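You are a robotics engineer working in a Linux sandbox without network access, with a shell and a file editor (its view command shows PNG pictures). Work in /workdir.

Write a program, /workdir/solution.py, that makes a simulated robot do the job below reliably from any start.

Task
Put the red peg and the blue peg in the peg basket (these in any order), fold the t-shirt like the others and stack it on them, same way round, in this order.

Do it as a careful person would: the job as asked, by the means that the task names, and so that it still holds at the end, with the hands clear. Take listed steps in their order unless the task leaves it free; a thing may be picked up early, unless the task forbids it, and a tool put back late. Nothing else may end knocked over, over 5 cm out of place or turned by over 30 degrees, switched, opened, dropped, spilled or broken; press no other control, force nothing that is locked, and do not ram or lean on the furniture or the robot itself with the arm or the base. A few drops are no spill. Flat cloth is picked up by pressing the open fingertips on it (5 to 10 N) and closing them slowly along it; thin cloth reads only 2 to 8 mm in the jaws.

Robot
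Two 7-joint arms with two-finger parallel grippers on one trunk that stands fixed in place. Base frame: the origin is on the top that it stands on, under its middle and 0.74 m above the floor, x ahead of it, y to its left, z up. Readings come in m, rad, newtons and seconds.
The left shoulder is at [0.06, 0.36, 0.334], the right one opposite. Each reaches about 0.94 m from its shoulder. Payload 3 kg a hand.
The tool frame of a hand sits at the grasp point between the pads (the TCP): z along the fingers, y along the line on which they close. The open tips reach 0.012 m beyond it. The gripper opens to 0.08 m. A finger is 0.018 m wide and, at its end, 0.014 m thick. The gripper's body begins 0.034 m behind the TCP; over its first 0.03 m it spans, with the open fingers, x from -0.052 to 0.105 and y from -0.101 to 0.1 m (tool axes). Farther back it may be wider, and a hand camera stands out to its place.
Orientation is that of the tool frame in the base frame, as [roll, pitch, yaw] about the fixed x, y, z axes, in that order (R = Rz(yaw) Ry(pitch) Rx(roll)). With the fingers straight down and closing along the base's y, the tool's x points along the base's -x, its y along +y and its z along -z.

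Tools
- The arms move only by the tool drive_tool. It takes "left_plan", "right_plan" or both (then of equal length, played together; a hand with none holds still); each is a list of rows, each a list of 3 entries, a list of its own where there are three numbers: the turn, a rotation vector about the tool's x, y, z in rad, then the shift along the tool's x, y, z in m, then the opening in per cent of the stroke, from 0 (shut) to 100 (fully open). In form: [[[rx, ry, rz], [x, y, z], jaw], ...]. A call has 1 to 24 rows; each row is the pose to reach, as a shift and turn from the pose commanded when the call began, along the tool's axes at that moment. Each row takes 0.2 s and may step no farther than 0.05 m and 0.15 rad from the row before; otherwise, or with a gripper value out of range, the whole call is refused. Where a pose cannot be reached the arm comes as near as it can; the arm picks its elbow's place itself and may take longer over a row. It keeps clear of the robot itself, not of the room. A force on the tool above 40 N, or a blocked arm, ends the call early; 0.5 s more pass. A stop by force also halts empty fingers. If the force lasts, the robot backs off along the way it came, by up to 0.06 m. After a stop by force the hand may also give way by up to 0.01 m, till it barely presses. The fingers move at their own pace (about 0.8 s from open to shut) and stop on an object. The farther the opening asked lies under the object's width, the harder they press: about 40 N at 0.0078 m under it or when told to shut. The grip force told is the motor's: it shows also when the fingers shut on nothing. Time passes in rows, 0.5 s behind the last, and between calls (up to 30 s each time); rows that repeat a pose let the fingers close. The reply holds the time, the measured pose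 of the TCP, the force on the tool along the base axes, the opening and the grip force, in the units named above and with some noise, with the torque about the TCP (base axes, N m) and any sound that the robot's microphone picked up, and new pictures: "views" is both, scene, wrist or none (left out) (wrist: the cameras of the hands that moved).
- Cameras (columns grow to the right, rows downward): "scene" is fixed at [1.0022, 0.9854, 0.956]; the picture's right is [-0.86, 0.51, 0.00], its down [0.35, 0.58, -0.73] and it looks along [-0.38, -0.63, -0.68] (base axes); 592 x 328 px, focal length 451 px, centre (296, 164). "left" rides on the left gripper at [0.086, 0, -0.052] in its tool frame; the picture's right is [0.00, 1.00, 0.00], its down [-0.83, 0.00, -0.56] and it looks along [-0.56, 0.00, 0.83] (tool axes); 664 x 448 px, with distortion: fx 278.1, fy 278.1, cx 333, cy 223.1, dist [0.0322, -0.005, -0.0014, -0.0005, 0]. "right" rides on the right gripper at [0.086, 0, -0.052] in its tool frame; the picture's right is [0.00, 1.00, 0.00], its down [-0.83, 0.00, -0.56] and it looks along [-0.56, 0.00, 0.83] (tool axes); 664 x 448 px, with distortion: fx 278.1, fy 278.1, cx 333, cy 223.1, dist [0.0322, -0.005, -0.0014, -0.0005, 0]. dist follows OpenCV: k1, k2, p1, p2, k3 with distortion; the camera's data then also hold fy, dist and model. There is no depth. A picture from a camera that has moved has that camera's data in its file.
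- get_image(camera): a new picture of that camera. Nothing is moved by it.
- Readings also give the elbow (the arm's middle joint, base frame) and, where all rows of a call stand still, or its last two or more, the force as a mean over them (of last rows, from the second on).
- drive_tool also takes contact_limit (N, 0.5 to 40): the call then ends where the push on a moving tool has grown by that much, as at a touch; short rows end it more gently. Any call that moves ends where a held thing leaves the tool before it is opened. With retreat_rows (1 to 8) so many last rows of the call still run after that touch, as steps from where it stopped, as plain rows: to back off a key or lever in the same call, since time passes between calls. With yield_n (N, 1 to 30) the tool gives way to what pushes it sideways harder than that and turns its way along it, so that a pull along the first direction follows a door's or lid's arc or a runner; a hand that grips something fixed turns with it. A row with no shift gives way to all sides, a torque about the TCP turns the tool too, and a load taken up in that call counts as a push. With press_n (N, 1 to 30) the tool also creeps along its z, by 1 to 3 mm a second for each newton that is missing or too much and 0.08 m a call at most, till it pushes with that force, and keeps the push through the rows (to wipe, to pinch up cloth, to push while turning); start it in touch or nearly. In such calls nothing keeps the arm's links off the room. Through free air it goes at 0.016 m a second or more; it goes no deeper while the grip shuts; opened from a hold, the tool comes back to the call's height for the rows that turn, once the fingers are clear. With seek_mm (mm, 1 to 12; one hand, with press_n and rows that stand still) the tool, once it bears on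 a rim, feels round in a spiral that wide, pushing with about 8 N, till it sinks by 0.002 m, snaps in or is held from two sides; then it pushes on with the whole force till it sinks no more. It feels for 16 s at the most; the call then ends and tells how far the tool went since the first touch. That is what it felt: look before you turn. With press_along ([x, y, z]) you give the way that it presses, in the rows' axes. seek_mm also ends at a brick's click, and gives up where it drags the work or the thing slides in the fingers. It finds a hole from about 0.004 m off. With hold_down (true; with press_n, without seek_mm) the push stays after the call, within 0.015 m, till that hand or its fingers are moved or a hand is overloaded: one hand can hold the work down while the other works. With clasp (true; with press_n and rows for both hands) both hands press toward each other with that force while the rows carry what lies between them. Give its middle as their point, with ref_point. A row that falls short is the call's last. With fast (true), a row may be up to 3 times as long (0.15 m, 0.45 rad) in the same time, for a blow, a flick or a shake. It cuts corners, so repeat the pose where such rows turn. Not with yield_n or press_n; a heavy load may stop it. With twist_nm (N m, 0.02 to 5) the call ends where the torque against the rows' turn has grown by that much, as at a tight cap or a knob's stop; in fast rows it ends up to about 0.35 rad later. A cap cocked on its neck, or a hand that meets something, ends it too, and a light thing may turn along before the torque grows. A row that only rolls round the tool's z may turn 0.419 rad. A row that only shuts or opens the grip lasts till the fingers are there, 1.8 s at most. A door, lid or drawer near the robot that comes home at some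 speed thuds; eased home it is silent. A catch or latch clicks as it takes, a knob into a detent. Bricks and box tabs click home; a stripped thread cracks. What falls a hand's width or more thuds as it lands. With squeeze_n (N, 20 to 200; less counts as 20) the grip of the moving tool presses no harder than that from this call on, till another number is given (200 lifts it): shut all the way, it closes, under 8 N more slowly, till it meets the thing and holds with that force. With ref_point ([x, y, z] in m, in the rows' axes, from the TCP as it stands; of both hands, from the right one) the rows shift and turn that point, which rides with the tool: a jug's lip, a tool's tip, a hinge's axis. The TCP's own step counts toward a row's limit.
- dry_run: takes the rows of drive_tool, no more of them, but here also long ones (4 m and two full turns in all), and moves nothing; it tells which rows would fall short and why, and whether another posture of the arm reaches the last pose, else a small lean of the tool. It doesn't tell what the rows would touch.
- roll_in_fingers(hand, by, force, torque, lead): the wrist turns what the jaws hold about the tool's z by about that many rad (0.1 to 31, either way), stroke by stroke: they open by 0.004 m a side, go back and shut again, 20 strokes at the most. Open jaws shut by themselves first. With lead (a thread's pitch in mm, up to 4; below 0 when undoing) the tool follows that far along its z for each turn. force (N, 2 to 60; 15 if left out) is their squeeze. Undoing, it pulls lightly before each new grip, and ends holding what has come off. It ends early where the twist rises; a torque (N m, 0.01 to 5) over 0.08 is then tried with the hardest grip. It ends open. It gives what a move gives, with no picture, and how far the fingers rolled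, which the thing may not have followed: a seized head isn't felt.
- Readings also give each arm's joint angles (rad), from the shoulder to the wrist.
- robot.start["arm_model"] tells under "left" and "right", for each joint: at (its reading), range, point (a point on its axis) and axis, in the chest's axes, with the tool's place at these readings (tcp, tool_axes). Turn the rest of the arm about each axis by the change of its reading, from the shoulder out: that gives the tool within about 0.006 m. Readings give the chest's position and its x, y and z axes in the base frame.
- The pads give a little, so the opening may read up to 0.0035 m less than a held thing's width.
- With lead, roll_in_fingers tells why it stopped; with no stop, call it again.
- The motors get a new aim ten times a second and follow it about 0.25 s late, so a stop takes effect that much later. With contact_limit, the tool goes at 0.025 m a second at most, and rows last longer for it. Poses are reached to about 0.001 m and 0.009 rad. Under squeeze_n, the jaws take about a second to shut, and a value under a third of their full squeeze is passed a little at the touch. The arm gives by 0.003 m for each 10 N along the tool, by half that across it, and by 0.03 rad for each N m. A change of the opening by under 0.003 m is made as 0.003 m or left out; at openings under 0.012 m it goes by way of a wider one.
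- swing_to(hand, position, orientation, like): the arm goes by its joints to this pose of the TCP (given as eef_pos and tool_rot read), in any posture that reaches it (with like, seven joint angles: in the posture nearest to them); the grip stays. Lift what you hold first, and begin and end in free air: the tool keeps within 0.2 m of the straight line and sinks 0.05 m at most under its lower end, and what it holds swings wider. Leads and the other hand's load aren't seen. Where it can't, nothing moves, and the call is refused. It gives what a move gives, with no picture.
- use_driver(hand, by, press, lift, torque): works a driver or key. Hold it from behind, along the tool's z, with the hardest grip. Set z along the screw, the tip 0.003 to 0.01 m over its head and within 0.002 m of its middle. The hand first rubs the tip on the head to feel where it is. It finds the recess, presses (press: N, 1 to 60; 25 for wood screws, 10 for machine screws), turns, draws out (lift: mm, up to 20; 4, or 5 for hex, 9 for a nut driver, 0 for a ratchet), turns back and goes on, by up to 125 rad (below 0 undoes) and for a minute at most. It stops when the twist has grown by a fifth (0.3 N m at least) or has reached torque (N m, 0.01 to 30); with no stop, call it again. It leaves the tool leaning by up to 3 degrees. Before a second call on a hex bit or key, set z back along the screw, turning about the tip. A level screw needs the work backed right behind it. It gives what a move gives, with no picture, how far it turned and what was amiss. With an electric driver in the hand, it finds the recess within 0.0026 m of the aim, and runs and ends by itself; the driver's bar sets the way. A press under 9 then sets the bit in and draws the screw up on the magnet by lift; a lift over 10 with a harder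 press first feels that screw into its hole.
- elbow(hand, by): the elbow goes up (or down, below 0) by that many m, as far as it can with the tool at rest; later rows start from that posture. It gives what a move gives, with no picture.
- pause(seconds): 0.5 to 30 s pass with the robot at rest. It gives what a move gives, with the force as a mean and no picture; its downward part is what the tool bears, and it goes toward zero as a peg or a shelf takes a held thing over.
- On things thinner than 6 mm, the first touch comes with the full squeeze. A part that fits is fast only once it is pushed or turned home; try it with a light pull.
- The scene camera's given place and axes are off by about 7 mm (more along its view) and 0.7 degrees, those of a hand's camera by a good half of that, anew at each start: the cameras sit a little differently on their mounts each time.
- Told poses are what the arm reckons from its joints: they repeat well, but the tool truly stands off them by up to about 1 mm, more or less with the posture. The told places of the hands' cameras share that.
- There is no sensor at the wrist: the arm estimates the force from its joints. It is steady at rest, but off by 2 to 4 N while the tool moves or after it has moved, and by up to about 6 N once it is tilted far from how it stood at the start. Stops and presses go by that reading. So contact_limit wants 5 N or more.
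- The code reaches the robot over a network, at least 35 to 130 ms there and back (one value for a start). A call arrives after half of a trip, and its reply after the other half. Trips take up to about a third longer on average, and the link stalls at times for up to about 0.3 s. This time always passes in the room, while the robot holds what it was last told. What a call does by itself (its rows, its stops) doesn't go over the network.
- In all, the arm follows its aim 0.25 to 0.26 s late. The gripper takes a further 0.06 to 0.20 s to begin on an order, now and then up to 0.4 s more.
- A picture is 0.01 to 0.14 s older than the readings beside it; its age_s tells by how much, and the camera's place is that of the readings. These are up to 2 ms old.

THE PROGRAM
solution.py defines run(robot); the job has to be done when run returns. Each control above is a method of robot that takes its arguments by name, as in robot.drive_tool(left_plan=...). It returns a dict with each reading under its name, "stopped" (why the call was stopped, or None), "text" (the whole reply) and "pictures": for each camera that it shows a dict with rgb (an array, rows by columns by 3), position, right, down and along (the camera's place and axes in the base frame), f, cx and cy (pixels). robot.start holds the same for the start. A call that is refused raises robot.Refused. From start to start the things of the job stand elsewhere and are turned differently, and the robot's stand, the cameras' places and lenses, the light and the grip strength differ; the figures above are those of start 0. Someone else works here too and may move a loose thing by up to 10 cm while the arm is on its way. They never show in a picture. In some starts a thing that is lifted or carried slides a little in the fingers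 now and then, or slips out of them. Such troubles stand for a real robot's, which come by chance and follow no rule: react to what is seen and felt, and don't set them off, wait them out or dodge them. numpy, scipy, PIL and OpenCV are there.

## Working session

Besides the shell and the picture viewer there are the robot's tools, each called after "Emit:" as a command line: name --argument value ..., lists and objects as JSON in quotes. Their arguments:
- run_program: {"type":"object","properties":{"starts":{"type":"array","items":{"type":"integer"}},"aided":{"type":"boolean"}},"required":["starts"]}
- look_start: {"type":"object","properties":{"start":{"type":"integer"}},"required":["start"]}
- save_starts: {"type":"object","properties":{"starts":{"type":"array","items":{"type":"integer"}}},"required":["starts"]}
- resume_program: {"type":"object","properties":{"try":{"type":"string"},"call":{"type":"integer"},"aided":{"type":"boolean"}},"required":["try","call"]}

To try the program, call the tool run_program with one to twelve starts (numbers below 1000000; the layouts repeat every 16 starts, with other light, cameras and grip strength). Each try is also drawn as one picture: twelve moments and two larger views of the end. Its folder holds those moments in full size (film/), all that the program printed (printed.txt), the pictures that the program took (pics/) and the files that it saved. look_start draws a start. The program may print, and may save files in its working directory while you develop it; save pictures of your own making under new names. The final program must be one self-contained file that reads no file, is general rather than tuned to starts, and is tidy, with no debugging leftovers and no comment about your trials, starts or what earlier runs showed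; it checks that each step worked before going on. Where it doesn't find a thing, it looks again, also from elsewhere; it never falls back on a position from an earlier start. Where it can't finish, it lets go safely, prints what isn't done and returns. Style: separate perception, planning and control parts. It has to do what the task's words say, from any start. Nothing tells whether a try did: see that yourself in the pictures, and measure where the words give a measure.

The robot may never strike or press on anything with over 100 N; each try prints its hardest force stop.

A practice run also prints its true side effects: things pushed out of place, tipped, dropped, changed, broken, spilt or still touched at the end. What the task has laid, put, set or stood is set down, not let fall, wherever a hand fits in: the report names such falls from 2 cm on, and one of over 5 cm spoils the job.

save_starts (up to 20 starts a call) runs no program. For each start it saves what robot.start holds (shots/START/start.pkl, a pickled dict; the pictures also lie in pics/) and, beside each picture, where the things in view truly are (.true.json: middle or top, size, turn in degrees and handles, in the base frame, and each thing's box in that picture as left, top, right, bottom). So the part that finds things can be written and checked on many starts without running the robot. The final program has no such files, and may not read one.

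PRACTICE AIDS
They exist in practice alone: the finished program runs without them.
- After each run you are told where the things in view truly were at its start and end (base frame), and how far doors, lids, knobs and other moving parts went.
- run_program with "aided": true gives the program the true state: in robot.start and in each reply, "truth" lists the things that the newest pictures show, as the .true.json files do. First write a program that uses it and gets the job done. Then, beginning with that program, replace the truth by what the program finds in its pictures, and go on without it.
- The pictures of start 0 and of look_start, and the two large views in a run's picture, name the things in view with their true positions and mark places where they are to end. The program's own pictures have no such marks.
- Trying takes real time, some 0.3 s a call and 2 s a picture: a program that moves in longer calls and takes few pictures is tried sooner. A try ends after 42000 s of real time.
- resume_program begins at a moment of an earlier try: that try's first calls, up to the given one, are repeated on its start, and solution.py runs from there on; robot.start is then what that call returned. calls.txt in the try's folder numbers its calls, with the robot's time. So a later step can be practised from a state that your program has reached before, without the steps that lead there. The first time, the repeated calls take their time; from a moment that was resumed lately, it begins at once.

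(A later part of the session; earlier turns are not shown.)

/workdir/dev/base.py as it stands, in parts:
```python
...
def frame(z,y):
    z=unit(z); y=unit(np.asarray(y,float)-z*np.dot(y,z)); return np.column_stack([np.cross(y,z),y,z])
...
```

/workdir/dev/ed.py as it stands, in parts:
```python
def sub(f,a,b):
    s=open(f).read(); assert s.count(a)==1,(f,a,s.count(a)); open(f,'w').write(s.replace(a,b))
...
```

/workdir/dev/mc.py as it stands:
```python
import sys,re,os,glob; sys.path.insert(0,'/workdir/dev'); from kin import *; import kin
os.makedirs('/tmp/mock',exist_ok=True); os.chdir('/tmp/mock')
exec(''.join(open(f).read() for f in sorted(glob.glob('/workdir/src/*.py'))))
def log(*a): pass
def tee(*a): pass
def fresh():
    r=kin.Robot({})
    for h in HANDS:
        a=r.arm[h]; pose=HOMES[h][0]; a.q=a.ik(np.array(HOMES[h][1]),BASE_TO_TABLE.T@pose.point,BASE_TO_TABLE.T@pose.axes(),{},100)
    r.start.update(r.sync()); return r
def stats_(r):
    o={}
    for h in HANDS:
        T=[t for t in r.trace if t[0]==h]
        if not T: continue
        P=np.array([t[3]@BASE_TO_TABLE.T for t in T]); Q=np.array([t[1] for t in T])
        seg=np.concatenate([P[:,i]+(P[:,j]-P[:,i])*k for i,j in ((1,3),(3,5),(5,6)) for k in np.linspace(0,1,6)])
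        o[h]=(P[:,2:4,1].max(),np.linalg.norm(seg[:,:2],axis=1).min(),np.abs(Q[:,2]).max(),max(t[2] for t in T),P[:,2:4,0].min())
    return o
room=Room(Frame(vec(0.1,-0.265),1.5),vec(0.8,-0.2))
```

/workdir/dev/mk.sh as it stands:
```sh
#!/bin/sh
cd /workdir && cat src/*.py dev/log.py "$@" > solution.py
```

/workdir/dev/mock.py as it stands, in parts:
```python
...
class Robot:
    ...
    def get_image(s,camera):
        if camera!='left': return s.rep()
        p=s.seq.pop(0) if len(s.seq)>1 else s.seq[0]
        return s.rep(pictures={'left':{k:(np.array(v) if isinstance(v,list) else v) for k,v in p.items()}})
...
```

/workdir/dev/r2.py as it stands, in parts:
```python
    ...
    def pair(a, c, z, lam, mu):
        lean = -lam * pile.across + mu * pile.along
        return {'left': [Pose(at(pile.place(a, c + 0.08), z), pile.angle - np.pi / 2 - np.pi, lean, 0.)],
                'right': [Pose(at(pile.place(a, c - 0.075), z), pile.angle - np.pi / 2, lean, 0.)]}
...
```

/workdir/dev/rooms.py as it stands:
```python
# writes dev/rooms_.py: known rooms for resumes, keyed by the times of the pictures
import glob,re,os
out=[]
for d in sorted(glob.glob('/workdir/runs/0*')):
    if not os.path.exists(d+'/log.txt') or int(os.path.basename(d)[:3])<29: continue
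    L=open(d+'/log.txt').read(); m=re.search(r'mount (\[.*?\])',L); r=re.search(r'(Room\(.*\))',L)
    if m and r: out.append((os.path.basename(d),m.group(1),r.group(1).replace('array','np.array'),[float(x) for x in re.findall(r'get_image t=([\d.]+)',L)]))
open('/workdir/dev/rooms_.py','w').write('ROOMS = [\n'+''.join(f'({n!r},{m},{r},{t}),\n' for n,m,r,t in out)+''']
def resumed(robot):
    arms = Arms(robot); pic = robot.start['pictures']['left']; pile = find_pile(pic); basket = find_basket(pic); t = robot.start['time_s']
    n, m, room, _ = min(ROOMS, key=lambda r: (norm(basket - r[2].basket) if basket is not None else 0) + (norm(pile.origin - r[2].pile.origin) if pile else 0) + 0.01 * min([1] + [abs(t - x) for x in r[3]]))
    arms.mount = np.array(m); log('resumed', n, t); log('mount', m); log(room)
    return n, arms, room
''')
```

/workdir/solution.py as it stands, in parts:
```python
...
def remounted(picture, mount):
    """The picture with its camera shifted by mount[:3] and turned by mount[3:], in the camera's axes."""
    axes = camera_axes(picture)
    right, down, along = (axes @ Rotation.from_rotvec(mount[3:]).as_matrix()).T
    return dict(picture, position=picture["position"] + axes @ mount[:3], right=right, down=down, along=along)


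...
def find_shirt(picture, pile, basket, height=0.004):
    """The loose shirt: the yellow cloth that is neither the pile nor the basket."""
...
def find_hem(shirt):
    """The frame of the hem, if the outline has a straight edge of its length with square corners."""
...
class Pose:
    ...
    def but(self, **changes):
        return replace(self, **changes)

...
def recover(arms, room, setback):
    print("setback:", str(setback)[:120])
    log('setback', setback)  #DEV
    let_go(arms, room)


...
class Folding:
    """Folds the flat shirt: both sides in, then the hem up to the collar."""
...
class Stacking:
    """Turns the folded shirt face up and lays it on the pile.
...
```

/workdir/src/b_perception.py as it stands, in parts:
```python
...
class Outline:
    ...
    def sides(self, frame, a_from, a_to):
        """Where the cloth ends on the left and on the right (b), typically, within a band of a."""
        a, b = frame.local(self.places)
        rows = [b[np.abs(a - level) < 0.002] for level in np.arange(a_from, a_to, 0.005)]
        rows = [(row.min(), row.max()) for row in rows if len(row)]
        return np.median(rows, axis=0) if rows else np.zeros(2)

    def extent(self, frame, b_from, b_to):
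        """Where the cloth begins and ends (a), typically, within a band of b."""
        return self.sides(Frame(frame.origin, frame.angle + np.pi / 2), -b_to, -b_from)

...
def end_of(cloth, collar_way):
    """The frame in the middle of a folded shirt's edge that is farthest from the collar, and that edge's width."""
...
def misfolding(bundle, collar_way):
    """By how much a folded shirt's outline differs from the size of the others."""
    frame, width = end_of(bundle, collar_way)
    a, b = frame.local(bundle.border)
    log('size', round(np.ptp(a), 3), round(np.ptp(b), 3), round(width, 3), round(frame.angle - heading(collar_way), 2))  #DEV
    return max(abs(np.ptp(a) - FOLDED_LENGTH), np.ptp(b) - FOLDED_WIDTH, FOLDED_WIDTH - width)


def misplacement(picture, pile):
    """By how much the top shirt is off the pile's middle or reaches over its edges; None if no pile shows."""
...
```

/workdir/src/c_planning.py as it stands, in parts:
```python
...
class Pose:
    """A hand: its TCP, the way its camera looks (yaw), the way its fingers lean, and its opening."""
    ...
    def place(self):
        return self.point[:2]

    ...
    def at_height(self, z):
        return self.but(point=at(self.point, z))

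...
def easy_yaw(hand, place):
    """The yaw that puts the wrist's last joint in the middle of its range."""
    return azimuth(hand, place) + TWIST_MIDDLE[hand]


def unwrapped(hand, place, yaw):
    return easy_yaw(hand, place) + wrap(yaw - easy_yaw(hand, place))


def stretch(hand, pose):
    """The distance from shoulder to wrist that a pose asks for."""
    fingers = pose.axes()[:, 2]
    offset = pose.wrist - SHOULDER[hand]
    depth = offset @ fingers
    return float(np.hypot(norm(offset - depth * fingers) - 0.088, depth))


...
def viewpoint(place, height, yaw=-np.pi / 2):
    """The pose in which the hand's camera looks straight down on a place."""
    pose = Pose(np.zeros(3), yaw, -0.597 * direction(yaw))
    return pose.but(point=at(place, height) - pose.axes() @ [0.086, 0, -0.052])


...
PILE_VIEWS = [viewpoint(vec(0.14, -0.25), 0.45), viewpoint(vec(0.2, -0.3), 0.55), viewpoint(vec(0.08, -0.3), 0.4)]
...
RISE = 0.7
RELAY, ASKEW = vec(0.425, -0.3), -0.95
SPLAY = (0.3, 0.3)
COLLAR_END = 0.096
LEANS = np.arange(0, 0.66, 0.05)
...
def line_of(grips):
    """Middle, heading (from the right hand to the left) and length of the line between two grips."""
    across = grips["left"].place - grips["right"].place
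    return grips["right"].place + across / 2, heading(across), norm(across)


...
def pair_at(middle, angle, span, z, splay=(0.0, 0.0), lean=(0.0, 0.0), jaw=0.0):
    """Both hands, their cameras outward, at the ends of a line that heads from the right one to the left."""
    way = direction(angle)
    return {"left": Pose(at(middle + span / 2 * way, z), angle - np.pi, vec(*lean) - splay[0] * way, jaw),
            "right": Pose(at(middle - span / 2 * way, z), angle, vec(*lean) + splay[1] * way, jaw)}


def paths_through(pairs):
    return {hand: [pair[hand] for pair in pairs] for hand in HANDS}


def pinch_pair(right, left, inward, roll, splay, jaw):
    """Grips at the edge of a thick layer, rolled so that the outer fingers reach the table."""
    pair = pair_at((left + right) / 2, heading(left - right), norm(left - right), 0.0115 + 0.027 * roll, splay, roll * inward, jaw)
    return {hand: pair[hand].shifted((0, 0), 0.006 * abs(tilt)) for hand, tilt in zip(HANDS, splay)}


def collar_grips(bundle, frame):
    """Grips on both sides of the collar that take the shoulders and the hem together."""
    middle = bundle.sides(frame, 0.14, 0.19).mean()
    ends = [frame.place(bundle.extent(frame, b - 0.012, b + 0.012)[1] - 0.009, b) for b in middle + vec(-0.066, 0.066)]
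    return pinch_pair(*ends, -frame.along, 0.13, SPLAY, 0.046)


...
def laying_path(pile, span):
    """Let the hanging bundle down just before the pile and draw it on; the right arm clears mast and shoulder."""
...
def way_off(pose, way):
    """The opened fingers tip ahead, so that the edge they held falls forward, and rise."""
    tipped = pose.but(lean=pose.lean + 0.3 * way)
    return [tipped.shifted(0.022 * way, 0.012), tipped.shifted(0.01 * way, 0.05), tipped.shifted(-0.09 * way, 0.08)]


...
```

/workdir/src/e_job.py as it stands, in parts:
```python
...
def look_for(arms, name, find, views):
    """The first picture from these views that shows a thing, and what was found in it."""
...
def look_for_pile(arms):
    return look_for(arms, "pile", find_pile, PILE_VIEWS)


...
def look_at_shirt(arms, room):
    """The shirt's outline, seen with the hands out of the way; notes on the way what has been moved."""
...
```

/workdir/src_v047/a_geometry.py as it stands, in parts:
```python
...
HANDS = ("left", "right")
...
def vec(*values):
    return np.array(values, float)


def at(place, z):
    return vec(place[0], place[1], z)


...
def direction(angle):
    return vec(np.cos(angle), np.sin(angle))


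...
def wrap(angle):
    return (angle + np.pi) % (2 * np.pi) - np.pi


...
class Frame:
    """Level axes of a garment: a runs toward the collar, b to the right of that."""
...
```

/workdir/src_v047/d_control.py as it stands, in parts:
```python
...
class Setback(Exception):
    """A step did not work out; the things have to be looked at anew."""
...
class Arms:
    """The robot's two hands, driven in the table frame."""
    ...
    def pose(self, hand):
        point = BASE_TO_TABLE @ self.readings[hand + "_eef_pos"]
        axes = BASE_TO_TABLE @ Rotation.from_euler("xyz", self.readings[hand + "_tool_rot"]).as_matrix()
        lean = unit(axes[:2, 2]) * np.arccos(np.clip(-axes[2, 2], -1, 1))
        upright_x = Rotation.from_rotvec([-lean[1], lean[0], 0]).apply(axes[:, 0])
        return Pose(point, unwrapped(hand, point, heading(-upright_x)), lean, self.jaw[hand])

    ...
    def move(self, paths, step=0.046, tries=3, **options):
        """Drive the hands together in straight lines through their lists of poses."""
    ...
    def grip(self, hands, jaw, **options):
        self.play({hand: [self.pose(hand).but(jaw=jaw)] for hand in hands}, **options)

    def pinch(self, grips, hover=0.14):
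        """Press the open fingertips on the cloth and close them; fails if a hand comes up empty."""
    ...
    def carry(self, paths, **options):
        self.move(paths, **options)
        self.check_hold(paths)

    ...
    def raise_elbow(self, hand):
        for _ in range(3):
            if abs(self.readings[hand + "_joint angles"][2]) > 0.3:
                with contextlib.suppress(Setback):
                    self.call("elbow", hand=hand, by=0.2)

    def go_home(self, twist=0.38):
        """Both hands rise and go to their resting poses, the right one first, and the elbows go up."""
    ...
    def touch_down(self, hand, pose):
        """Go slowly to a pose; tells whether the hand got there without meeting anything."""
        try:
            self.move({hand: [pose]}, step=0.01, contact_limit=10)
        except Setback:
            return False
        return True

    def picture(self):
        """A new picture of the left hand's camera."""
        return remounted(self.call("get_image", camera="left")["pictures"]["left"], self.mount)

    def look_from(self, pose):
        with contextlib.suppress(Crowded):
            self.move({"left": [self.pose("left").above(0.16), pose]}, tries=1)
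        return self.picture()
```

```bash
cd /workdir && grep -n "FACE_UP\|ASIDE\|ASKEW" src_v047/c_planning.py | head; sed -n '/^def pinch_pair/,$p' src_v047/c_planning.py; sed -n '/^class Stacking/,/^def fold_and_stack/p' src_v047/e_job.py; sh dev/lg.sh 047_start90 171 190 230
```

```text
141:ASKEW, FACE_UP = -0.95, 0.45
142:SPLAY, ASIDE = (0.25, 0.25), (0.3, -0.35)
401:    start, onward = vec(0.385, -0.13), direction(FACE_UP - np.pi / 2)
404:        (start, FACE_UP, 0.31), (start, FACE_UP, 0.26))]
405:    lay = [pair_at(start + way * onward, FACE_UP, span, z, SPLAY) for way, z in ((0.03, 0.222), (0.11, 0.185), (0.2, 0.11), (0.275, 0.028))]
def pinch_pair(right, left, along, roll, splay=(0.0, 0.0)):
    """Grips at the edge of a thick layer, rolled so that the outer fingers reach the table."""
    pair = pair_at((left + right) / 2, heading(left - right), norm(left - right), 0.0115 + 0.027 * roll, splay, roll * along, 0.04)
    return {hand: pair[hand].shifted((0, 0), 0.006 * abs(tilt)) for hand, tilt in zip(HANDS, splay)}


def grip_shift(pile):
    """How far inward the right hand holds the bundle, where the pile is very near its shoulder."""
    nearest = norm(pile.place(-0.06, -0.078) - SHOULDER["right"][:2])
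    return float(np.clip(0.185 - nearest, 0, 0.012))


def over_pile(pile, a, b, z, span, back):
    """Both hands abreast over the pile; they lean back toward the collars, and aside to give the right arm room."""
    pair = pair_at(pile.place(a, b), pile.angle - np.pi / 2, span, z, (5 * max(0.165 - span, 0), 0), back * pile.along)
    right = leaned(pair["right"], -pile.across, np.arange(0.14, 0.79, 0.02), lambda pose: stretch("right", pose) > 0.228)
    return {"left": pair["left"].but(lean=pair["left"].lean + right.lean - pair["right"].lean), "right": right}


def wrists_apart(pile, pair):
    """The left hand leans away from its shoulder and from the right hand, lest its elbow swing round."""
    left, right = pair["left"], pair["right"]
    left = left.but(lean=0.5 * left.lean @ pile.across * pile.across)
    left = leaned(left, pile.along, LEANS, lambda pose: stretch("left", pose) > 0.4)
    left = left.shifted(0.04 * (right.lean - left.lean) @ pile.along * pile.along)
    return dict(pair, left=leaned(left, -pile.across, LEANS, lambda pose: norm(pose.wrist - right.wrist) > 0.22))


def laying_path(pile, span):
    """Let the hanging bundle down just behind the pile and draw it on; the right arm clears mast and shoulder."""
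    shift = grip_shift(pile)

    def path(rear, back):
        stations = [(rear, 2 * shift, 0.33), *np.linspace((rear, 2 * shift, 0.27), (FOLD_END, 1.2 * shift, 0.073), 6)]
        return [over_pile(pile, *station, span, back) for station in stations]

    def cost(choice):
        rights = [pair["right"] for pair in path(*choice)]
        cramped = 4 * max(0.055 - min(map(mast_gap, rights)), 0) + max(0.228 - min(stretch("right", pose) for pose in rights), 0)
        return 20 * cramped - 15 * choice[0] + abs(choice[1] - 0.45) + lean_aside(pile, rights)

    best = min(itertools.product((0.135, 0.125, 0.115), np.arange(0.2, 0.61, 0.1)), key=cost)
    log('lay', np.round(best, 3), round(min(stretch("right", pair["right"]) for pair in path(*best)), 3), [round(float(lean_aside(pile, [pair["right"]])), 2) for pair in path(*best)])  #DEV
    pairs = [over_pile(pile, 0.08, shift + 0.07, 0.34, span, 0.3 * best[1])] + path(*best)
    return [wrists_apart(pile, pair) for pair in pairs[:-2]] + pairs[-2:]


def lean_aside(pile, poses):
    return max(-pose.lean @ pile.across for pose in poses)


def way_across(grips):
    """The way on which the hands pass each other to grips where the left one is on the right."""
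    middle, angle, span = line_of(grips)
    return [pair_at(middle, 1.0, 0.3, 0.2, SPLAY, jaw=0.04), pair_at(middle, angle - 0.25, span + 0.06, 0.1, SPLAY, jaw=0.04)]


def way_face_up(grips, along):
    """The legs of the way on which two hands lift the bundle by its fold, turn it and lay it on its other side."""
    middle, angle, span = line_of(grips)
    start, onward = vec(0.385, -0.13), direction(FACE_UP - np.pi / 2)
    lift = [pair_at(place, turn, span, z, SPLAY) for place, turn, z in (
        (middle + 0.02 * along, angle - 0.1, 0.08), (middle + 0.06 * along, 1.7, 0.2), (vec(0.44, -0.23), 1.3, 0.32),
        (start, FACE_UP, 0.31), (start, FACE_UP, 0.26))]
    lay = [pair_at(start + way * onward, FACE_UP, span, z, SPLAY) for way, z in ((0.03, 0.222), (0.11, 0.185), (0.2, 0.11), (0.275, 0.028))]
    return [lift, lay]


def way_to_pile(pile, grips, along):
    """The legs of the way on which two hands lift the bundle by its fold and lay it on the pile."""
    middle, angle, span = line_of(grips)
    lift = [pair_at(place, angle, span, z, (0.35, 0.0)) for place, z in (
        (middle + 0.012 * along, 0.06), (middle + 0.08 * along, 0.22), (vec(0.38, -0.28), 0.33))]
    lay = laying_path(pile, span)
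    return [lift[:1], lift[1:], lay[:2], lay[2:3], lay[3:5], lay[5:]]

class Stacking:
    """Turns the folded shirt face up and lays it on the pile.

    Two hands carry it by its fold. They cannot turn it by half a turn in one go, so they first slide
    it askew and change places. Then they lay it face up and take it anew, leaning as they will have
    to over the pile, because a twisted grip opens the bundle.
    """

    def __init__(self, arms, room):
        self.arms, self.room = arms, room
        self.reached_pile = False

    def do(self, slack):
        """Returns by how much the shirt is out of place on the pile."""
        arms, room = self.arms, self.room
        self.set_askew(self.look_at_bundle(0.0, slack))
        self.turn_face_up(self.look_at_bundle(ASKEW, slack))
        arms.go_home(twist=0.15)
        room.pile = look_for_pile(arms)[1]
        bundle = self.look_at_bundle(FACE_UP, slack + 0.006)
        if bundle.print_place is None:
            raise Setback("the bundle does not show its front")
        self.lay_on_pile(bundle)
        above = viewpoint(np.maximum(room.pile.origin, vec(0.09, -1)), 0.44)
        error = look_for(arms, "pile", lambda seen: misplacement(seen, room.pile), [above] + PILE_VIEWS)[1]  #DEV
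        arms.look_from(Pose(at(room.pile.origin + vec(0.2, -0.03), 0.16), -np.pi, 0.2 * direction(np.pi)))  #DEV
        return error  #DEV
        return look_for(arms, "pile", lambda seen: misplacement(seen, room.pile), [above] + PILE_VIEWS)[1]

    def look_at_bundle(self, turn, slack):
        bundle = look_at_shirt(self.arms, self.room)
        log({0.0: 'bundle', ASKEW: 'askew', FACE_UP: 'face up'}[turn])  #DEV
        if misfolding(bundle, direction(turn + np.pi / 2)) > 0.025 + slack:
            raise Setback("the bundle is not of the others' size")
        return bundle

    def convey(self, legs):
        """Carry the hanging bundle gently, and let it come to rest after each leg."""
        for leg in legs:
            self.arms.carry(paths_through(leg + leg[-1:] * 3), step=0.027)
            tee(self.arms)  #DEV

    def release(self, way):
        """Open both hands a little and lift them straight off the fold."""
        self.arms.grip(HANDS, 0.022)
        self.arms.move({hand: [self.arms.pose(hand).shifted(way, 0.05)] for hand in HANDS}, step=0.02)

    def set_askew(self, bundle):
        arms = self.arms
        frame, width = end_of(bundle, vec(0, 1))
        grips = pinch_pair(*fold_ends(frame, width), frame.along, 0.13, SPLAY)
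        arms.pinch(grips)
        middle, angle, span = line_of(grips)
        along, relay = direction(ASKEW + np.pi / 2), vec(0.42, -0.305)
        arms.carry(paths_through([pair_at(middle, angle, span, 0.04, SPLAY), pair_at(relay + 0.01 * along, ASKEW, span, 0.04, SPLAY),
                                  pair_at(relay, ASKEW, span, 0.025, SPLAY)]), step=0.03)
        self.release(-0.01 * along)
        arms.move(paths_through([pair_at(relay, ASKEW / 2, span + 0.1, 0.15, jaw=0.022)]))

    def turn_face_up(self, bundle):
        arms = self.arms
        frame, width = end_of(bundle, direction(ASKEW + np.pi / 2))
        left, right = fold_ends(frame, width)
        grips = pinch_pair(right, left, frame.along, 0.13, SPLAY)
        arms.move(paths_through(way_across(grips)))
        arms.pinch(grips, hover=0.06)
        self.convey(way_face_up(grips, frame.along))
        self.release(0.01 * direction(FACE_UP - np.pi / 2))

    def lay_on_pile(self, bundle):
        arms, pile = self.arms, self.room.pile
        frame, width = end_of(bundle, direction(FACE_UP + np.pi / 2))
        grips = pinch_pair(*fold_ends(frame, width, 0.077, grip_shift(pile)), frame.along, 0.13, ASIDE)
        arms.pinch(grips)
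        lift, *legs = way_to_pile(pile, grips, frame.along)
        arms.carry(paths_through(lift), step=0.027)
        arms.raise_elbow("left")
        self.reached_pile = True
        self.convey(legs)
        self.release(-0.015 * pile.along)
        arms.go_home()


def fold_and_stack(arms, room):
171 img
# 171 face up
# 171 size 0.239 0.225 0.192 0.03
172 D t=360.5 l:[0.589,-0.358,0.046] y-2.66 o40.0 F[0,2,-1] q[-0.3,0.9,0.6,1.7,-0.3,0.9,-1.5] r:[0.455,-0.427,0.046] y0.48 o40.0 F[-1,0,2] q[0.5,1.0,0.3,1.2,-0.3,1.3,-0.5]
173 D t=361.7 l:[0.59,-0.356,0.028] y-2.66 o40.0 F[0,1,-1] q[-0.3,0.9,0.6,1.7,-0.3,0.8,-1.5] r:[0.455,-0.427,0.029] y0.48 o40.0 F[0,0,2] q[0.5,1.1,0.3,1.2,-0.3,1.3,-0.5]
174 D t=362.5 l:[0.59,-0.356,0.024] y-2.66 o40.0 F[0,1,0] q[-0.3,0.9,0.6,1.7,-0.3,0.8,-1.5] r:[0.454,-0.426,0.025] y0.48 o40.0 F[0,0,2] q[0.5,1.1,0.3,1.2,-0.3,1.3,-0.5]
175 D t=363.4 l:[0.591,-0.357,0.02] y-2.66 o40.0 F[0,0,-1] q[-0.3,1.0,0.6,1.7,-0.3,0.8,-1.5] r:[0.456,-0.427,0.021] y0.48 o40.1 F[0,-1,4] q[0.5,1.1,0.3,1.2,-0.3,1.3,-0.5]
176 D t=364.2 l:[0.591,-0.356,0.018] y-2.66 o40.0 F[1,1,3] q[-0.3,1.0,0.6,1.7,-0.3,0.8,-1.5] r:[0.456,-0.427,0.02] y0.48 o40.0 F[0,-1,8] q[0.5,1.1,0.3,1.2,-0.3,1.3,-0.5]
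177 D t=365.4 l:[0.59,-0.356,0.017] y-2.66 o4.3 F[1,1,2] q[-0.3,1.0,0.6,1.7,-0.3,0.8,-1.5] r:[0.457,-0.425,0.021] y0.48 o5.0 F[-2,1,11] q[0.5,1.1,0.3,1.2,-0.3,1.3,-0.5]
# 177 lay [0.115 0.6  ] 0.225 [0.52, 0.72, 0.78, 0.78, 0.76, 0.66, 0.52]
178 D t=366.7 l:[0.584,-0.345,0.06] y-2.67 o4.2 F[1,0,0] q[-0.4,0.8,0.7,1.9,-0.3,0.7,-1.5] r:[0.448,-0.417,0.054] y0.48 o4.9 F[0,1,0] q[0.3,0.8,0.3,1.7,-0.3,0.7,-0.4]
179 elbow t=368.0 l:[0.584,-0.346,0.059] y-2.66 o4.2 F[0,0,-1] q[-0.2,0.7,0.4,1.9,0.1,0.6,-1.8] r:[0.448,-0.417,0.054] y0.48 o4.9 F[0,2,0] q[0.3,0.8,0.3,1.7,-0.3,0.7,-0.4]
180 elbow t=369.1 l:[0.585,-0.346,0.059] y-2.66 o4.2 F[-1,-1,-1] q[-0.0,0.7,0.3,1.9,0.3,0.7,-1.9] r:[0.448,-0.417,0.054] y0.48 o4.9 F[0,2,0] q[0.3,0.8,0.3,1.7,-0.3,0.7,-0.4]
181 D t=372.9 l:[0.448,-0.244,0.33] y-2.66 o4.2 F[2,0,-2] q[-0.1,-0.2,0.4,2.3,0.5,1.1,-1.8] r:[0.312,-0.316,0.33] y0.48 o4.9 F[1,-1,0] q[0.2,-0.1,0.5,2.2,0.0,1.1,-0.5]
182 D t=377.7 l:[0.095,-0.122,0.329] y-3.17 o4.1 F[-2,0,-4] q[0.4,-0.4,0.5,2.5,1.0,1.5,-2.0] r:[-0.058,-0.127,0.33] y-0.03 o4.6 F[2,0,0] q[0.7,-1.0,0.3,2.9,0.8,1.8,-0.1]
183 D t=379.5 l:[0.095,-0.127,0.27] y-3.18 o4.1 F[-2,1,-3] q[0.4,-0.1,0.5,2.5,1.0,1.5,-2.1] r:[-0.057,-0.126,0.27] y-0.04 o4.6 F[1,-1,0] q[0.7,-0.7,0.3,2.9,0.8,1.7,-0.2]
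184 D t=381.9 l:[0.087,-0.205,0.191] y-3.18 o4.1 F[-3,-1,-3] q[0.4,0.2,0.5,2.4,1.2,1.1,-2.3] r:[-0.065,-0.217,0.191] y-0.04 o4.6 F[2,0,0] q[0.5,-0.4,0.2,3.0,0.6,1.5,-0.4]
185 D t=386.1 l:[0.077,-0.358,0.073] y-3.18 o4.0 F[1,2,-2] q[0.5,1.0,0.6,1.5,0.2,1.3,-1.5] r:[-0.076,-0.352,0.074] y-0.03 o5.0 F[-3,3,7] q[0.2,0.0,0.0,3.0,0.3,0.9,-0.8]
186 D t=387.7 l:[0.077,-0.358,0.073] y-3.18 o22.0 F[1,2,-2] q[0.5,1.0,0.6,1.5,0.2,1.3,-1.5] r:[-0.075,-0.353,0.074] y-0.03 o21.8 F[-1,-1,0] q[0.2,0.0,0.0,3.0,0.3,0.9,-0.8]
187 D t=388.9 l:[0.076,-0.374,0.124] y-3.18 o22.0 F[0,4,-3] q[0.5,0.9,0.6,1.5,0.2,1.4,-1.4] r:[-0.075,-0.367,0.123] y-0.04 o21.8 F[0,1,-2] q[0.1,-0.2,-0.0,3.0,0.2,1.2,-0.8]
188 D t=394.5 l:[0.46,-0.314,0.46] y-1.57 o79.4 F[1,2,-3] q[0.4,0.4,0.2,1.1,-0.2,2.2,-0.2] r:[0.029,-0.66,0.301] y-0.78 o80.0 F[-1,0,1] q[-0.1,-0.3,-0.1,2.5,-0.0,1.0,-0.2]
189 D t=397.8 l:[0.09,-0.284,0.349] y-1.57 o79.4 F[0,2,-3] q[0.7,0.4,0.4,1.5,0.1,1.8,0.4] r:[0.029,-0.66,0.301] y-0.78 o80.0 F[-2,0,0] q[-0.1,-0.3,-0.1,2.5,-0.0,1.0,-0.2]
190 img
# 190 stacked [0.011 0.013] [0.006 0.009 0.03  0.017]
```

```bash
cd /workdir && cp -r src src_v048 && cat dev/ed.py && cat > /tmp/e1.py <<'EOF'
exec(open('dev/ed.py').read())
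import re
s=open(C).read()
i=s.index('def way_across'); s=s[:i]+'''def spin(frame, length):
    """Where the left hand presses on the bundle with both fingertips, and the pose in which it has turned it for the pickup."""
    middle, turn = frame.place(length / 2, 0.0), wrap(PICKUP.angle - frame.angle)
    yaws = [unwrapped("left", middle, frame.angle + half + turn / 2) for half in (0, np.pi)]
    yaw = min(yaws, key=lambda yaw: abs(yaw - easy_yaw("left", middle)))
    return Pose(at(middle, 0.015), yaw - turn / 2), Pose(at(PICKUP.origin, 0.015), yaw + turn / 2)


def way_to_pile(pile, grips, inward):
    """The legs of the way on which two hands lift the bundle by its collar end and lay it on the pile."""
    middle, angle, span = line_of(grips)
    lift = [pair_at(place, angle, span, z, (0.35, 0.0)) for place, z in (
        (middle + 0.012 * inward, 0.06), (middle + 0.08 * inward, 0.22), (vec(0.36, -0.36), 0.33))]
    lay = laying_path(pile, span)
    return [lift[:1], lift[1:] + lay[:2], lay[2:3], lay[3:]]
'''
open(C,'w').write(s)
sub(C,'''RELAY, ASKEW = vec(0.425, -0.3), -0.95
SPLAY = (0.3, 0.3)
''','''PICKUP = Frame(vec(0.48, -0.275), 0.3 - np.pi / 2)
''')
sub(C,'''def collar_grips(bundle, frame):
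    """Grips on both sides of the collar that take the shoulders and the hem together."""
    middle = bundle.sides(frame, 0.14, 0.19).mean()
    ends = [frame.place(bundle.extent(frame, b - 0.012, b + 0.012)[1] - 0.009, b) for b in middle + vec(-0.066, 0.066)]
    return pinch_pair(*ends, -frame.along, 0.13, SPLAY, 0.046)
''','''def collar_grips(bundle, frame):
    """Grips on both sides of the collar that take the shoulders and the hem together."""
    middle = bundle.sides(frame, 0.14, 0.19).mean()
    ends = [frame.place(bundle.extent(frame, b - 0.012, b + 0.012)[1] - 0.009, b) for b in middle + vec(0.068, -0.068)]
    return pinch_pair(*ends, -frame.along, 0.13, (0.35, -0.22), 0.05)
''')
s=open(J).read()
i=s.index('class Stacking'); j=s.index('def fold_and_stack')
s=s[:i]+'''class Stacking:
    """Turns the folded shirt round, lifts it by its open end and lays it face up on the pile."""

    def __init__(self, arms, room):
        self.arms, self.room = arms, room
        self.reached_pile = False

    def do(self, slack):
        """Returns by how much the shirt is out of place on the pile."""
        arms, room = self.arms, self.room
        self.turn_round(*self.look_at_bundle(np.pi / 2, slack))
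        room.pile = look_for_pile(arms)[1]
        self.lay_on_pile(*self.look_at_bundle(PICKUP.angle, slack))
        above = viewpoint(np.maximum(room.pile.origin, vec(0.09, -1)), 0.44)
        error = look_for(arms, "pile", lambda seen: misplacement(seen, room.pile), [above] + PILE_VIEWS)[1]  #DEV
        arms.look_from(Pose(at(room.pile.origin + vec(0.2, -0.03), 0.16), -np.pi, 0.2 * direction(np.pi)))  #DEV
        return error  #DEV
        return look_for(arms, "pile", lambda seen: misplacement(seen, room.pile), [above] + PILE_VIEWS)[1]

    def look_at_bundle(self, collar_heading, slack):
        bundle = look_at_shirt(self.arms, self.room)
        log('bundle' if collar_heading > 0 else 'askew')  #DEV
        if misfolding(bundle, direction(collar_heading)) > 0.025 + slack:
            raise Setback("the bundle is not of the others' size")
        return bundle, end_of(bundle, direction(collar_heading))[0]

    def turn_round(self, bundle, frame):
        """Spin the bundle on the table under two fingertips."""
        arms = self.arms
        start, end = spin(frame, bundle.extent(frame, -0.05, 0.05)[1])
        arms.move({"left": [start.at_height(0.14), start.at_height(0.045)]})
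        arms.touch_down("left", start)
        arms.move({"left": [end.at_height(arms.pose("left").point[2])]}, press_n=8)
        arms.picture()  #DEV
        arms.move({"left": [end.at_height(0.1)]})
        tee(arms, 'turned')  #DEV

    def lay_on_pile(self, bundle, frame):
        arms, pile = self.arms, self.room.pile
        grips = collar_grips(bundle, frame)
        lift, *legs = way_to_pile(pile, grips, -frame.along)
        arms.pinch(grips)
        arms.carry(paths_through(lift), step=0.027)
        arms.raise_elbow("left")
        self.reached_pile = True
        for leg in legs:
            arms.carry(paths_through(leg + leg[-1:] * 3), step=0.027)
            tee(self.arms)  #DEV
        arms.grip(HANDS, 0.022)
        arms.move({hand: way_off(arms.pose(hand), pile.along) for hand in HANDS}, step=0.015)
        arms.go_home()
        tee(arms, 'piled')  #DEV


'''+s[j:]
open(J,'w').write(s)
EOF
python3 /tmp/e1.py
cat > /tmp/m3.py <<'EOF'
exec(open('/workdir/dev/mc.py').read())
def log(*a): print(*a,end=' ')
P=[(.114,-.274,82),(.105,-.274,104),(.038,-.259,63),(.061,-.272,90),(-.005,-.243,88),(.126,-.254,72),(.018,-.255,104)]
q=lambda r: ','.join(f'{x:.1f}' for x in r.arm['left'].q[[1,2,5,6]])+'/'+','.join(f'{x:.1f}' for x in r.arm['right'].q[[1,2,3]])
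r=fresh(); arms=Arms(r)
for p in spin(Frame(vec(0.455,-0.335),1.6),0.235): arms.move({'left':[p]}); print(round(p.yaw,2),q(r))
for u,v,deg in P:
    r=fresh(); arms=Arms(r); pile = Frame(vec(u, v), np.radians(deg)); inw=-PICKUP.along
    g=pair_at(PICKUP.place(0.105,0),0.3,0.136,0.02,(0.35,-0.22),0.13*inw); arms.move(paths_through([g])); out=[q(r), str(round(stretch('right',g['right']),3))]
    for leg in way_to_pile(pile, g, inw):
        arms.move(paths_through(leg), step=0.027); out.append(q(r))
    print(u,deg,'\n   ',' '.join(out), [np.round(stats_(r)[h][1],2).item() for h in HANDS])
EOF
python3 /tmp/m3.py
```

```text
def sub(f,a,b):
    s=open(f).read(); assert s.count(a)==1,(f,a,s.count(a)); open(f,'w').write(s.replace(a,b))
A,B,C,D,J=['/workdir/src/'+n+'.py' for n in ('a_geometry','b_perception','c_planning','d_control','e_job')]
-1.54 0.5,0.0,0.2,-0.3/-0.3,-0.1,2.5
-4.41 0.7,0.5,0.5,-2.6/-0.3,-0.1,2.5
lay [ 0.  -0.2] 0.229 0.07 [0.1, 0.1, 0.16, 0.22, 0.22, 0.12, 0.1] 0.114 82 
    0.8,0.3,0.9,-1.9/1.0,0.3,1.4 0.639 0.7,0.3,0.7,-2.0/0.7,0.3,1.8 0.4,0.7,1.1,-1.5/-0.9,0.2,2.8 0.4,0.6,1.0,-1.5/-0.9,0.2,2.9 0.3,0.9,-0.0,-2.1/0.0,1.1,2.9 [0.23, 0.17]
lay [ 0.  -0.2] 0.229 0.075 [0.1, 0.1, 0.1, 0.22, 0.32, 0.32, 0.26] 0.105 104 
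    0.8,0.3,0.9,-1.9/1.0,0.3,1.4 0.639 0.7,0.3,0.7,-2.0/0.7,0.3,1.8 0.2,0.7,1.0,-1.3/-0.7,0.2,2.7 0.2,0.6,0.9,-1.3/-0.6,0.2,2.8 0.3,0.6,0.0,-3.2/-0.1,1.0,3.0 [0.19, 0.18]
lay [-0.3 -0.1] 0.228 0.055 [0.1, 0.46, 0.54, 0.56, 0.5, 0.38, 0.14] 0.038 63 
    0.8,0.3,0.9,-1.9/1.0,0.3,1.4 0.639 0.7,0.3,0.7,-2.0/0.7,0.3,1.8 0.3,0.8,0.8,-1.7/-1.5,0.3,3.0 0.5,0.9,0.8,-2.0/-1.1,0.4,3.0 0.3,0.7,0.3,-2.1/-0.1,1.2,3.0 [0.24, 0.15]
lay [ 0.  -0.2] 0.228 0.06 [0.1, 0.14, 0.32, 0.44, 0.46, 0.42, 0.28] 0.061 90 
    0.8,0.3,0.9,-1.9/1.0,0.3,1.4 0.639 0.7,0.3,0.7,-2.0/0.7,0.3,1.8 0.3,0.7,1.1,-1.3/-1.0,0.1,2.9 0.4,0.7,0.9,-1.4/-1.0,0.1,3.0 0.6,1.2,-0.3,-2.4/-0.1,1.0,3.0 [0.17, 0.16]
lay [-0.15  0.2 ] 0.227 0.053 [0.18, 0.54, 0.68, 0.76, 0.78, 0.78, 0.7] -0.005 88 
    0.8,0.3,0.9,-1.9/1.0,0.3,1.4 0.639 0.7,0.3,0.7,-2.0/0.7,0.3,1.8 0.2,0.8,0.8,-1.4/-1.4,0.2,3.0 0.4,0.9,0.6,-1.8/-1.0,0.3,3.0 0.6,1.0,0.5,-2.3/0.0,0.8,2.9 [0.22, 0.17]
lay [ 0.  -0.2] 0.23 0.067 [0.1, 0.1, 0.18, 0.18, 0.1, 0.1, 0.1] 0.126 72 
    0.8,0.3,0.9,-1.9/1.0,0.3,1.4 0.639 0.7,0.3,0.7,-2.0/0.7,0.3,1.8 0.3,0.7,1.2,-1.7/-1.0,0.2,2.8 0.4,0.7,1.0,-1.7/-1.0,0.3,3.0 0.3,0.9,0.1,-2.3/0.2,1.0,2.7 [0.26, 0.16]
lay [ 0.  -0.1] 0.229 0.056 [0.1, 0.2, 0.46, 0.6, 0.68, 0.66, 0.6] 0.018 104 
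    0.8,0.3,0.9,-1.9/1.0,0.3,1.4 0.639 0.7,0.3,0.7,-2.0/0.7,0.3,1.8 0.2,0.7,0.9,-1.1/-1.1,0.1,2.9 0.2,0.8,0.7,-1.2/-1.0,0.2,3.0 0.4,0.9,0.3,-3.3/-0.1,0.9,3.0 [0.17, 0.16]
```

```bash
cd /workdir && cat > /tmp/e2.py <<'EOF'
exec(open('dev/ed.py').read())
sub(C,'''    return {"left": pair["left"].but(lean=pair["left"].lean + right.lean - pair["right"].lean), "right": right}
''','''    further = right.lean - pair["right"].lean + max(0.1 - ahead, 0) * pile.along
    return {"left": pair["left"].but(lean=pair["left"].lean + further), "right": right}
''')
EOF
python3 /tmp/e2.py; python3 /tmp/m3.py | grep -v ^lay | cut -c 60-
cat > dev/r5.py <<'EOF'
def run(robot):
    key, arms, room = resumed(robot)
    try:
        shirt = find_shirt(remounted(robot.start['pictures']['left'], arms.mount), room.pile, room.basket)
        if shirt.area > 0.12: Folding(arms, room).do(shirt, find_hem(shirt))
        print(Stacking(arms, room).do(0.02))
    except Setback as s:
        arms.robot.get_image(camera='scene'); recover(arms, room, s); look_at_shirt(arms, room)
EOF
python3 dev/rooms.py; sh dev/mk.sh dev/rooms_.py dev/r5.py; python3 -m pyflakes solution.py 2>/dev/null | head; python3 -c "import solution"
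```

```text
,0.3,1.8 0.4,0.6,1.3,-1.5/-0.9,0.2,2.8 0.5,0.6,1.2,-1.5/-0.9,0.2,2.9 0.3,0.7,0.4,-1.7/0.0,1.1,2.9 [0.27, 0.17]
,0.3,1.8 0.2,0.6,1.1,-1.3/-0.7,0.2,2.7 0.3,0.6,1.0,-1.3/-0.6,0.2,2.8 0.3,0.9,0.2,-1.9/-0.1,1.0,3.0 [0.21, 0.18]
,0.3,1.8 0.6,0.7,1.4,-1.6/-1.5,0.3,3.0 0.7,0.8,1.3,-1.7/-1.1,0.4,3.0 0.4,0.7,0.5,-1.8/-0.1,1.2,3.0 [0.26, 0.15]
,0.3,1.8 0.4,0.7,1.2,-1.3/-1.0,0.1,2.9 0.4,0.7,1.1,-1.4/-1.0,0.1,3.0 0.3,0.9,0.3,-1.9/-0.1,1.0,3.0 [0.22, 0.16]
,0.3,1.8 0.4,0.7,1.1,-1.3/-1.4,0.2,3.0 0.5,0.8,0.9,-1.6/-1.0,0.3,3.0 0.6,1.0,0.5,-2.3/0.0,0.8,2.9 [0.22, 0.17]
,0.3,1.8 0.4,0.7,1.3,-1.6/-1.0,0.2,2.8 0.5,0.7,1.2,-1.6/-1.0,0.3,3.0 0.3,0.7,0.5,-1.9/0.2,1.0,2.7 [0.29, 0.16]
,0.3,1.8 0.2,0.7,1.1,-1.1/-1.1,0.1,2.9 0.3,0.7,0.9,-1.2/-1.0,0.2,3.0 0.6,1.1,0.2,-2.7/-0.1,0.9,3.0 [0.18, 0.16]
```

Emit:
resume_program --try "047_start90" --call 139 --aided true

```text
start 90: the program ran to its end; ended at 360 s after 41 calls; force stops 0; side effects: none; picture: runs/048_start90/film.png
truly, at the start (base frame, m): red peg middle [0.763, 0.289, 0.018], turned 29.0 degrees; peg basket top [0.708, 0.425, 0.015], turned -146.0 degrees; blue peg middle [0.813, 0.323, 0.018], turned 38.0 degrees; yellow t-shirt middle [0.446, 0.119, 0.035], its own corners (two of the hem, then the upper outer ends) [[0.5, 0.059, 0.002], [0.434, 0.1, 0.001], [0.504, 0.201, 0.001], [0.438, 0.025, 0.003]], the middle of its top edge [0.419, 0.221, 0.002], 17% lying open; peg basket middle [0.708, 0.425, 0.033], turned -146.0 degrees
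truly, at the end (base frame, m): red peg middle [0.763, 0.289, 0.018], turned 29.0 degrees; peg basket top [0.708, 0.425, 0.015], turned -146.0 degrees; blue peg middle [0.813, 0.323, 0.018], turned 38.0 degrees; yellow t-shirt middle [0.252, -0.189, 0.043], its own corners (two of the hem, then the upper outer ends) [[0.065, -0.138, 0.078], [0.153, -0.08, 0.071], [0.35, -0.155, 0.029], [0.335, -0.24, 0.017]], the middle of its top edge [0.438, -0.194, 0.002], 41% lying open; folded yellow t-shirt middle [0.167, -0.175, 0.041], turned 44.0 degrees; folded yellow t-shirt middle [0.159, -0.17, 0.02], turned 41.0 degrees; shirt board middle [0.161, -0.173, 0.005], turned 43.0 degrees
turned z 0.198 hem [0.248, -0.1, 0.002] [0.277, -0.118, 0.002] neck [0.267, -0.097, 0.002]
 z 0.33 hem [-0.055, -0.039, 0.327] [0.028, -0.044, 0.307] neck [0.201, -0.052, 0.002]
 z 0.27 hem [-0.059, -0.041, 0.26] [0.031, -0.043, 0.253] neck [0.202, -0.05, 0.002]
 z 0.073 hem [-0.055, -0.003, 0.063] [0.055, -0.025, 0.067] neck [0.189, -0.292, 0.002]
piled z 0.38 hem [-0.016, 0.452, 0.078] [0.051, 0.371, 0.071] neck [-0.032, 0.075, 0.002]
inf
```

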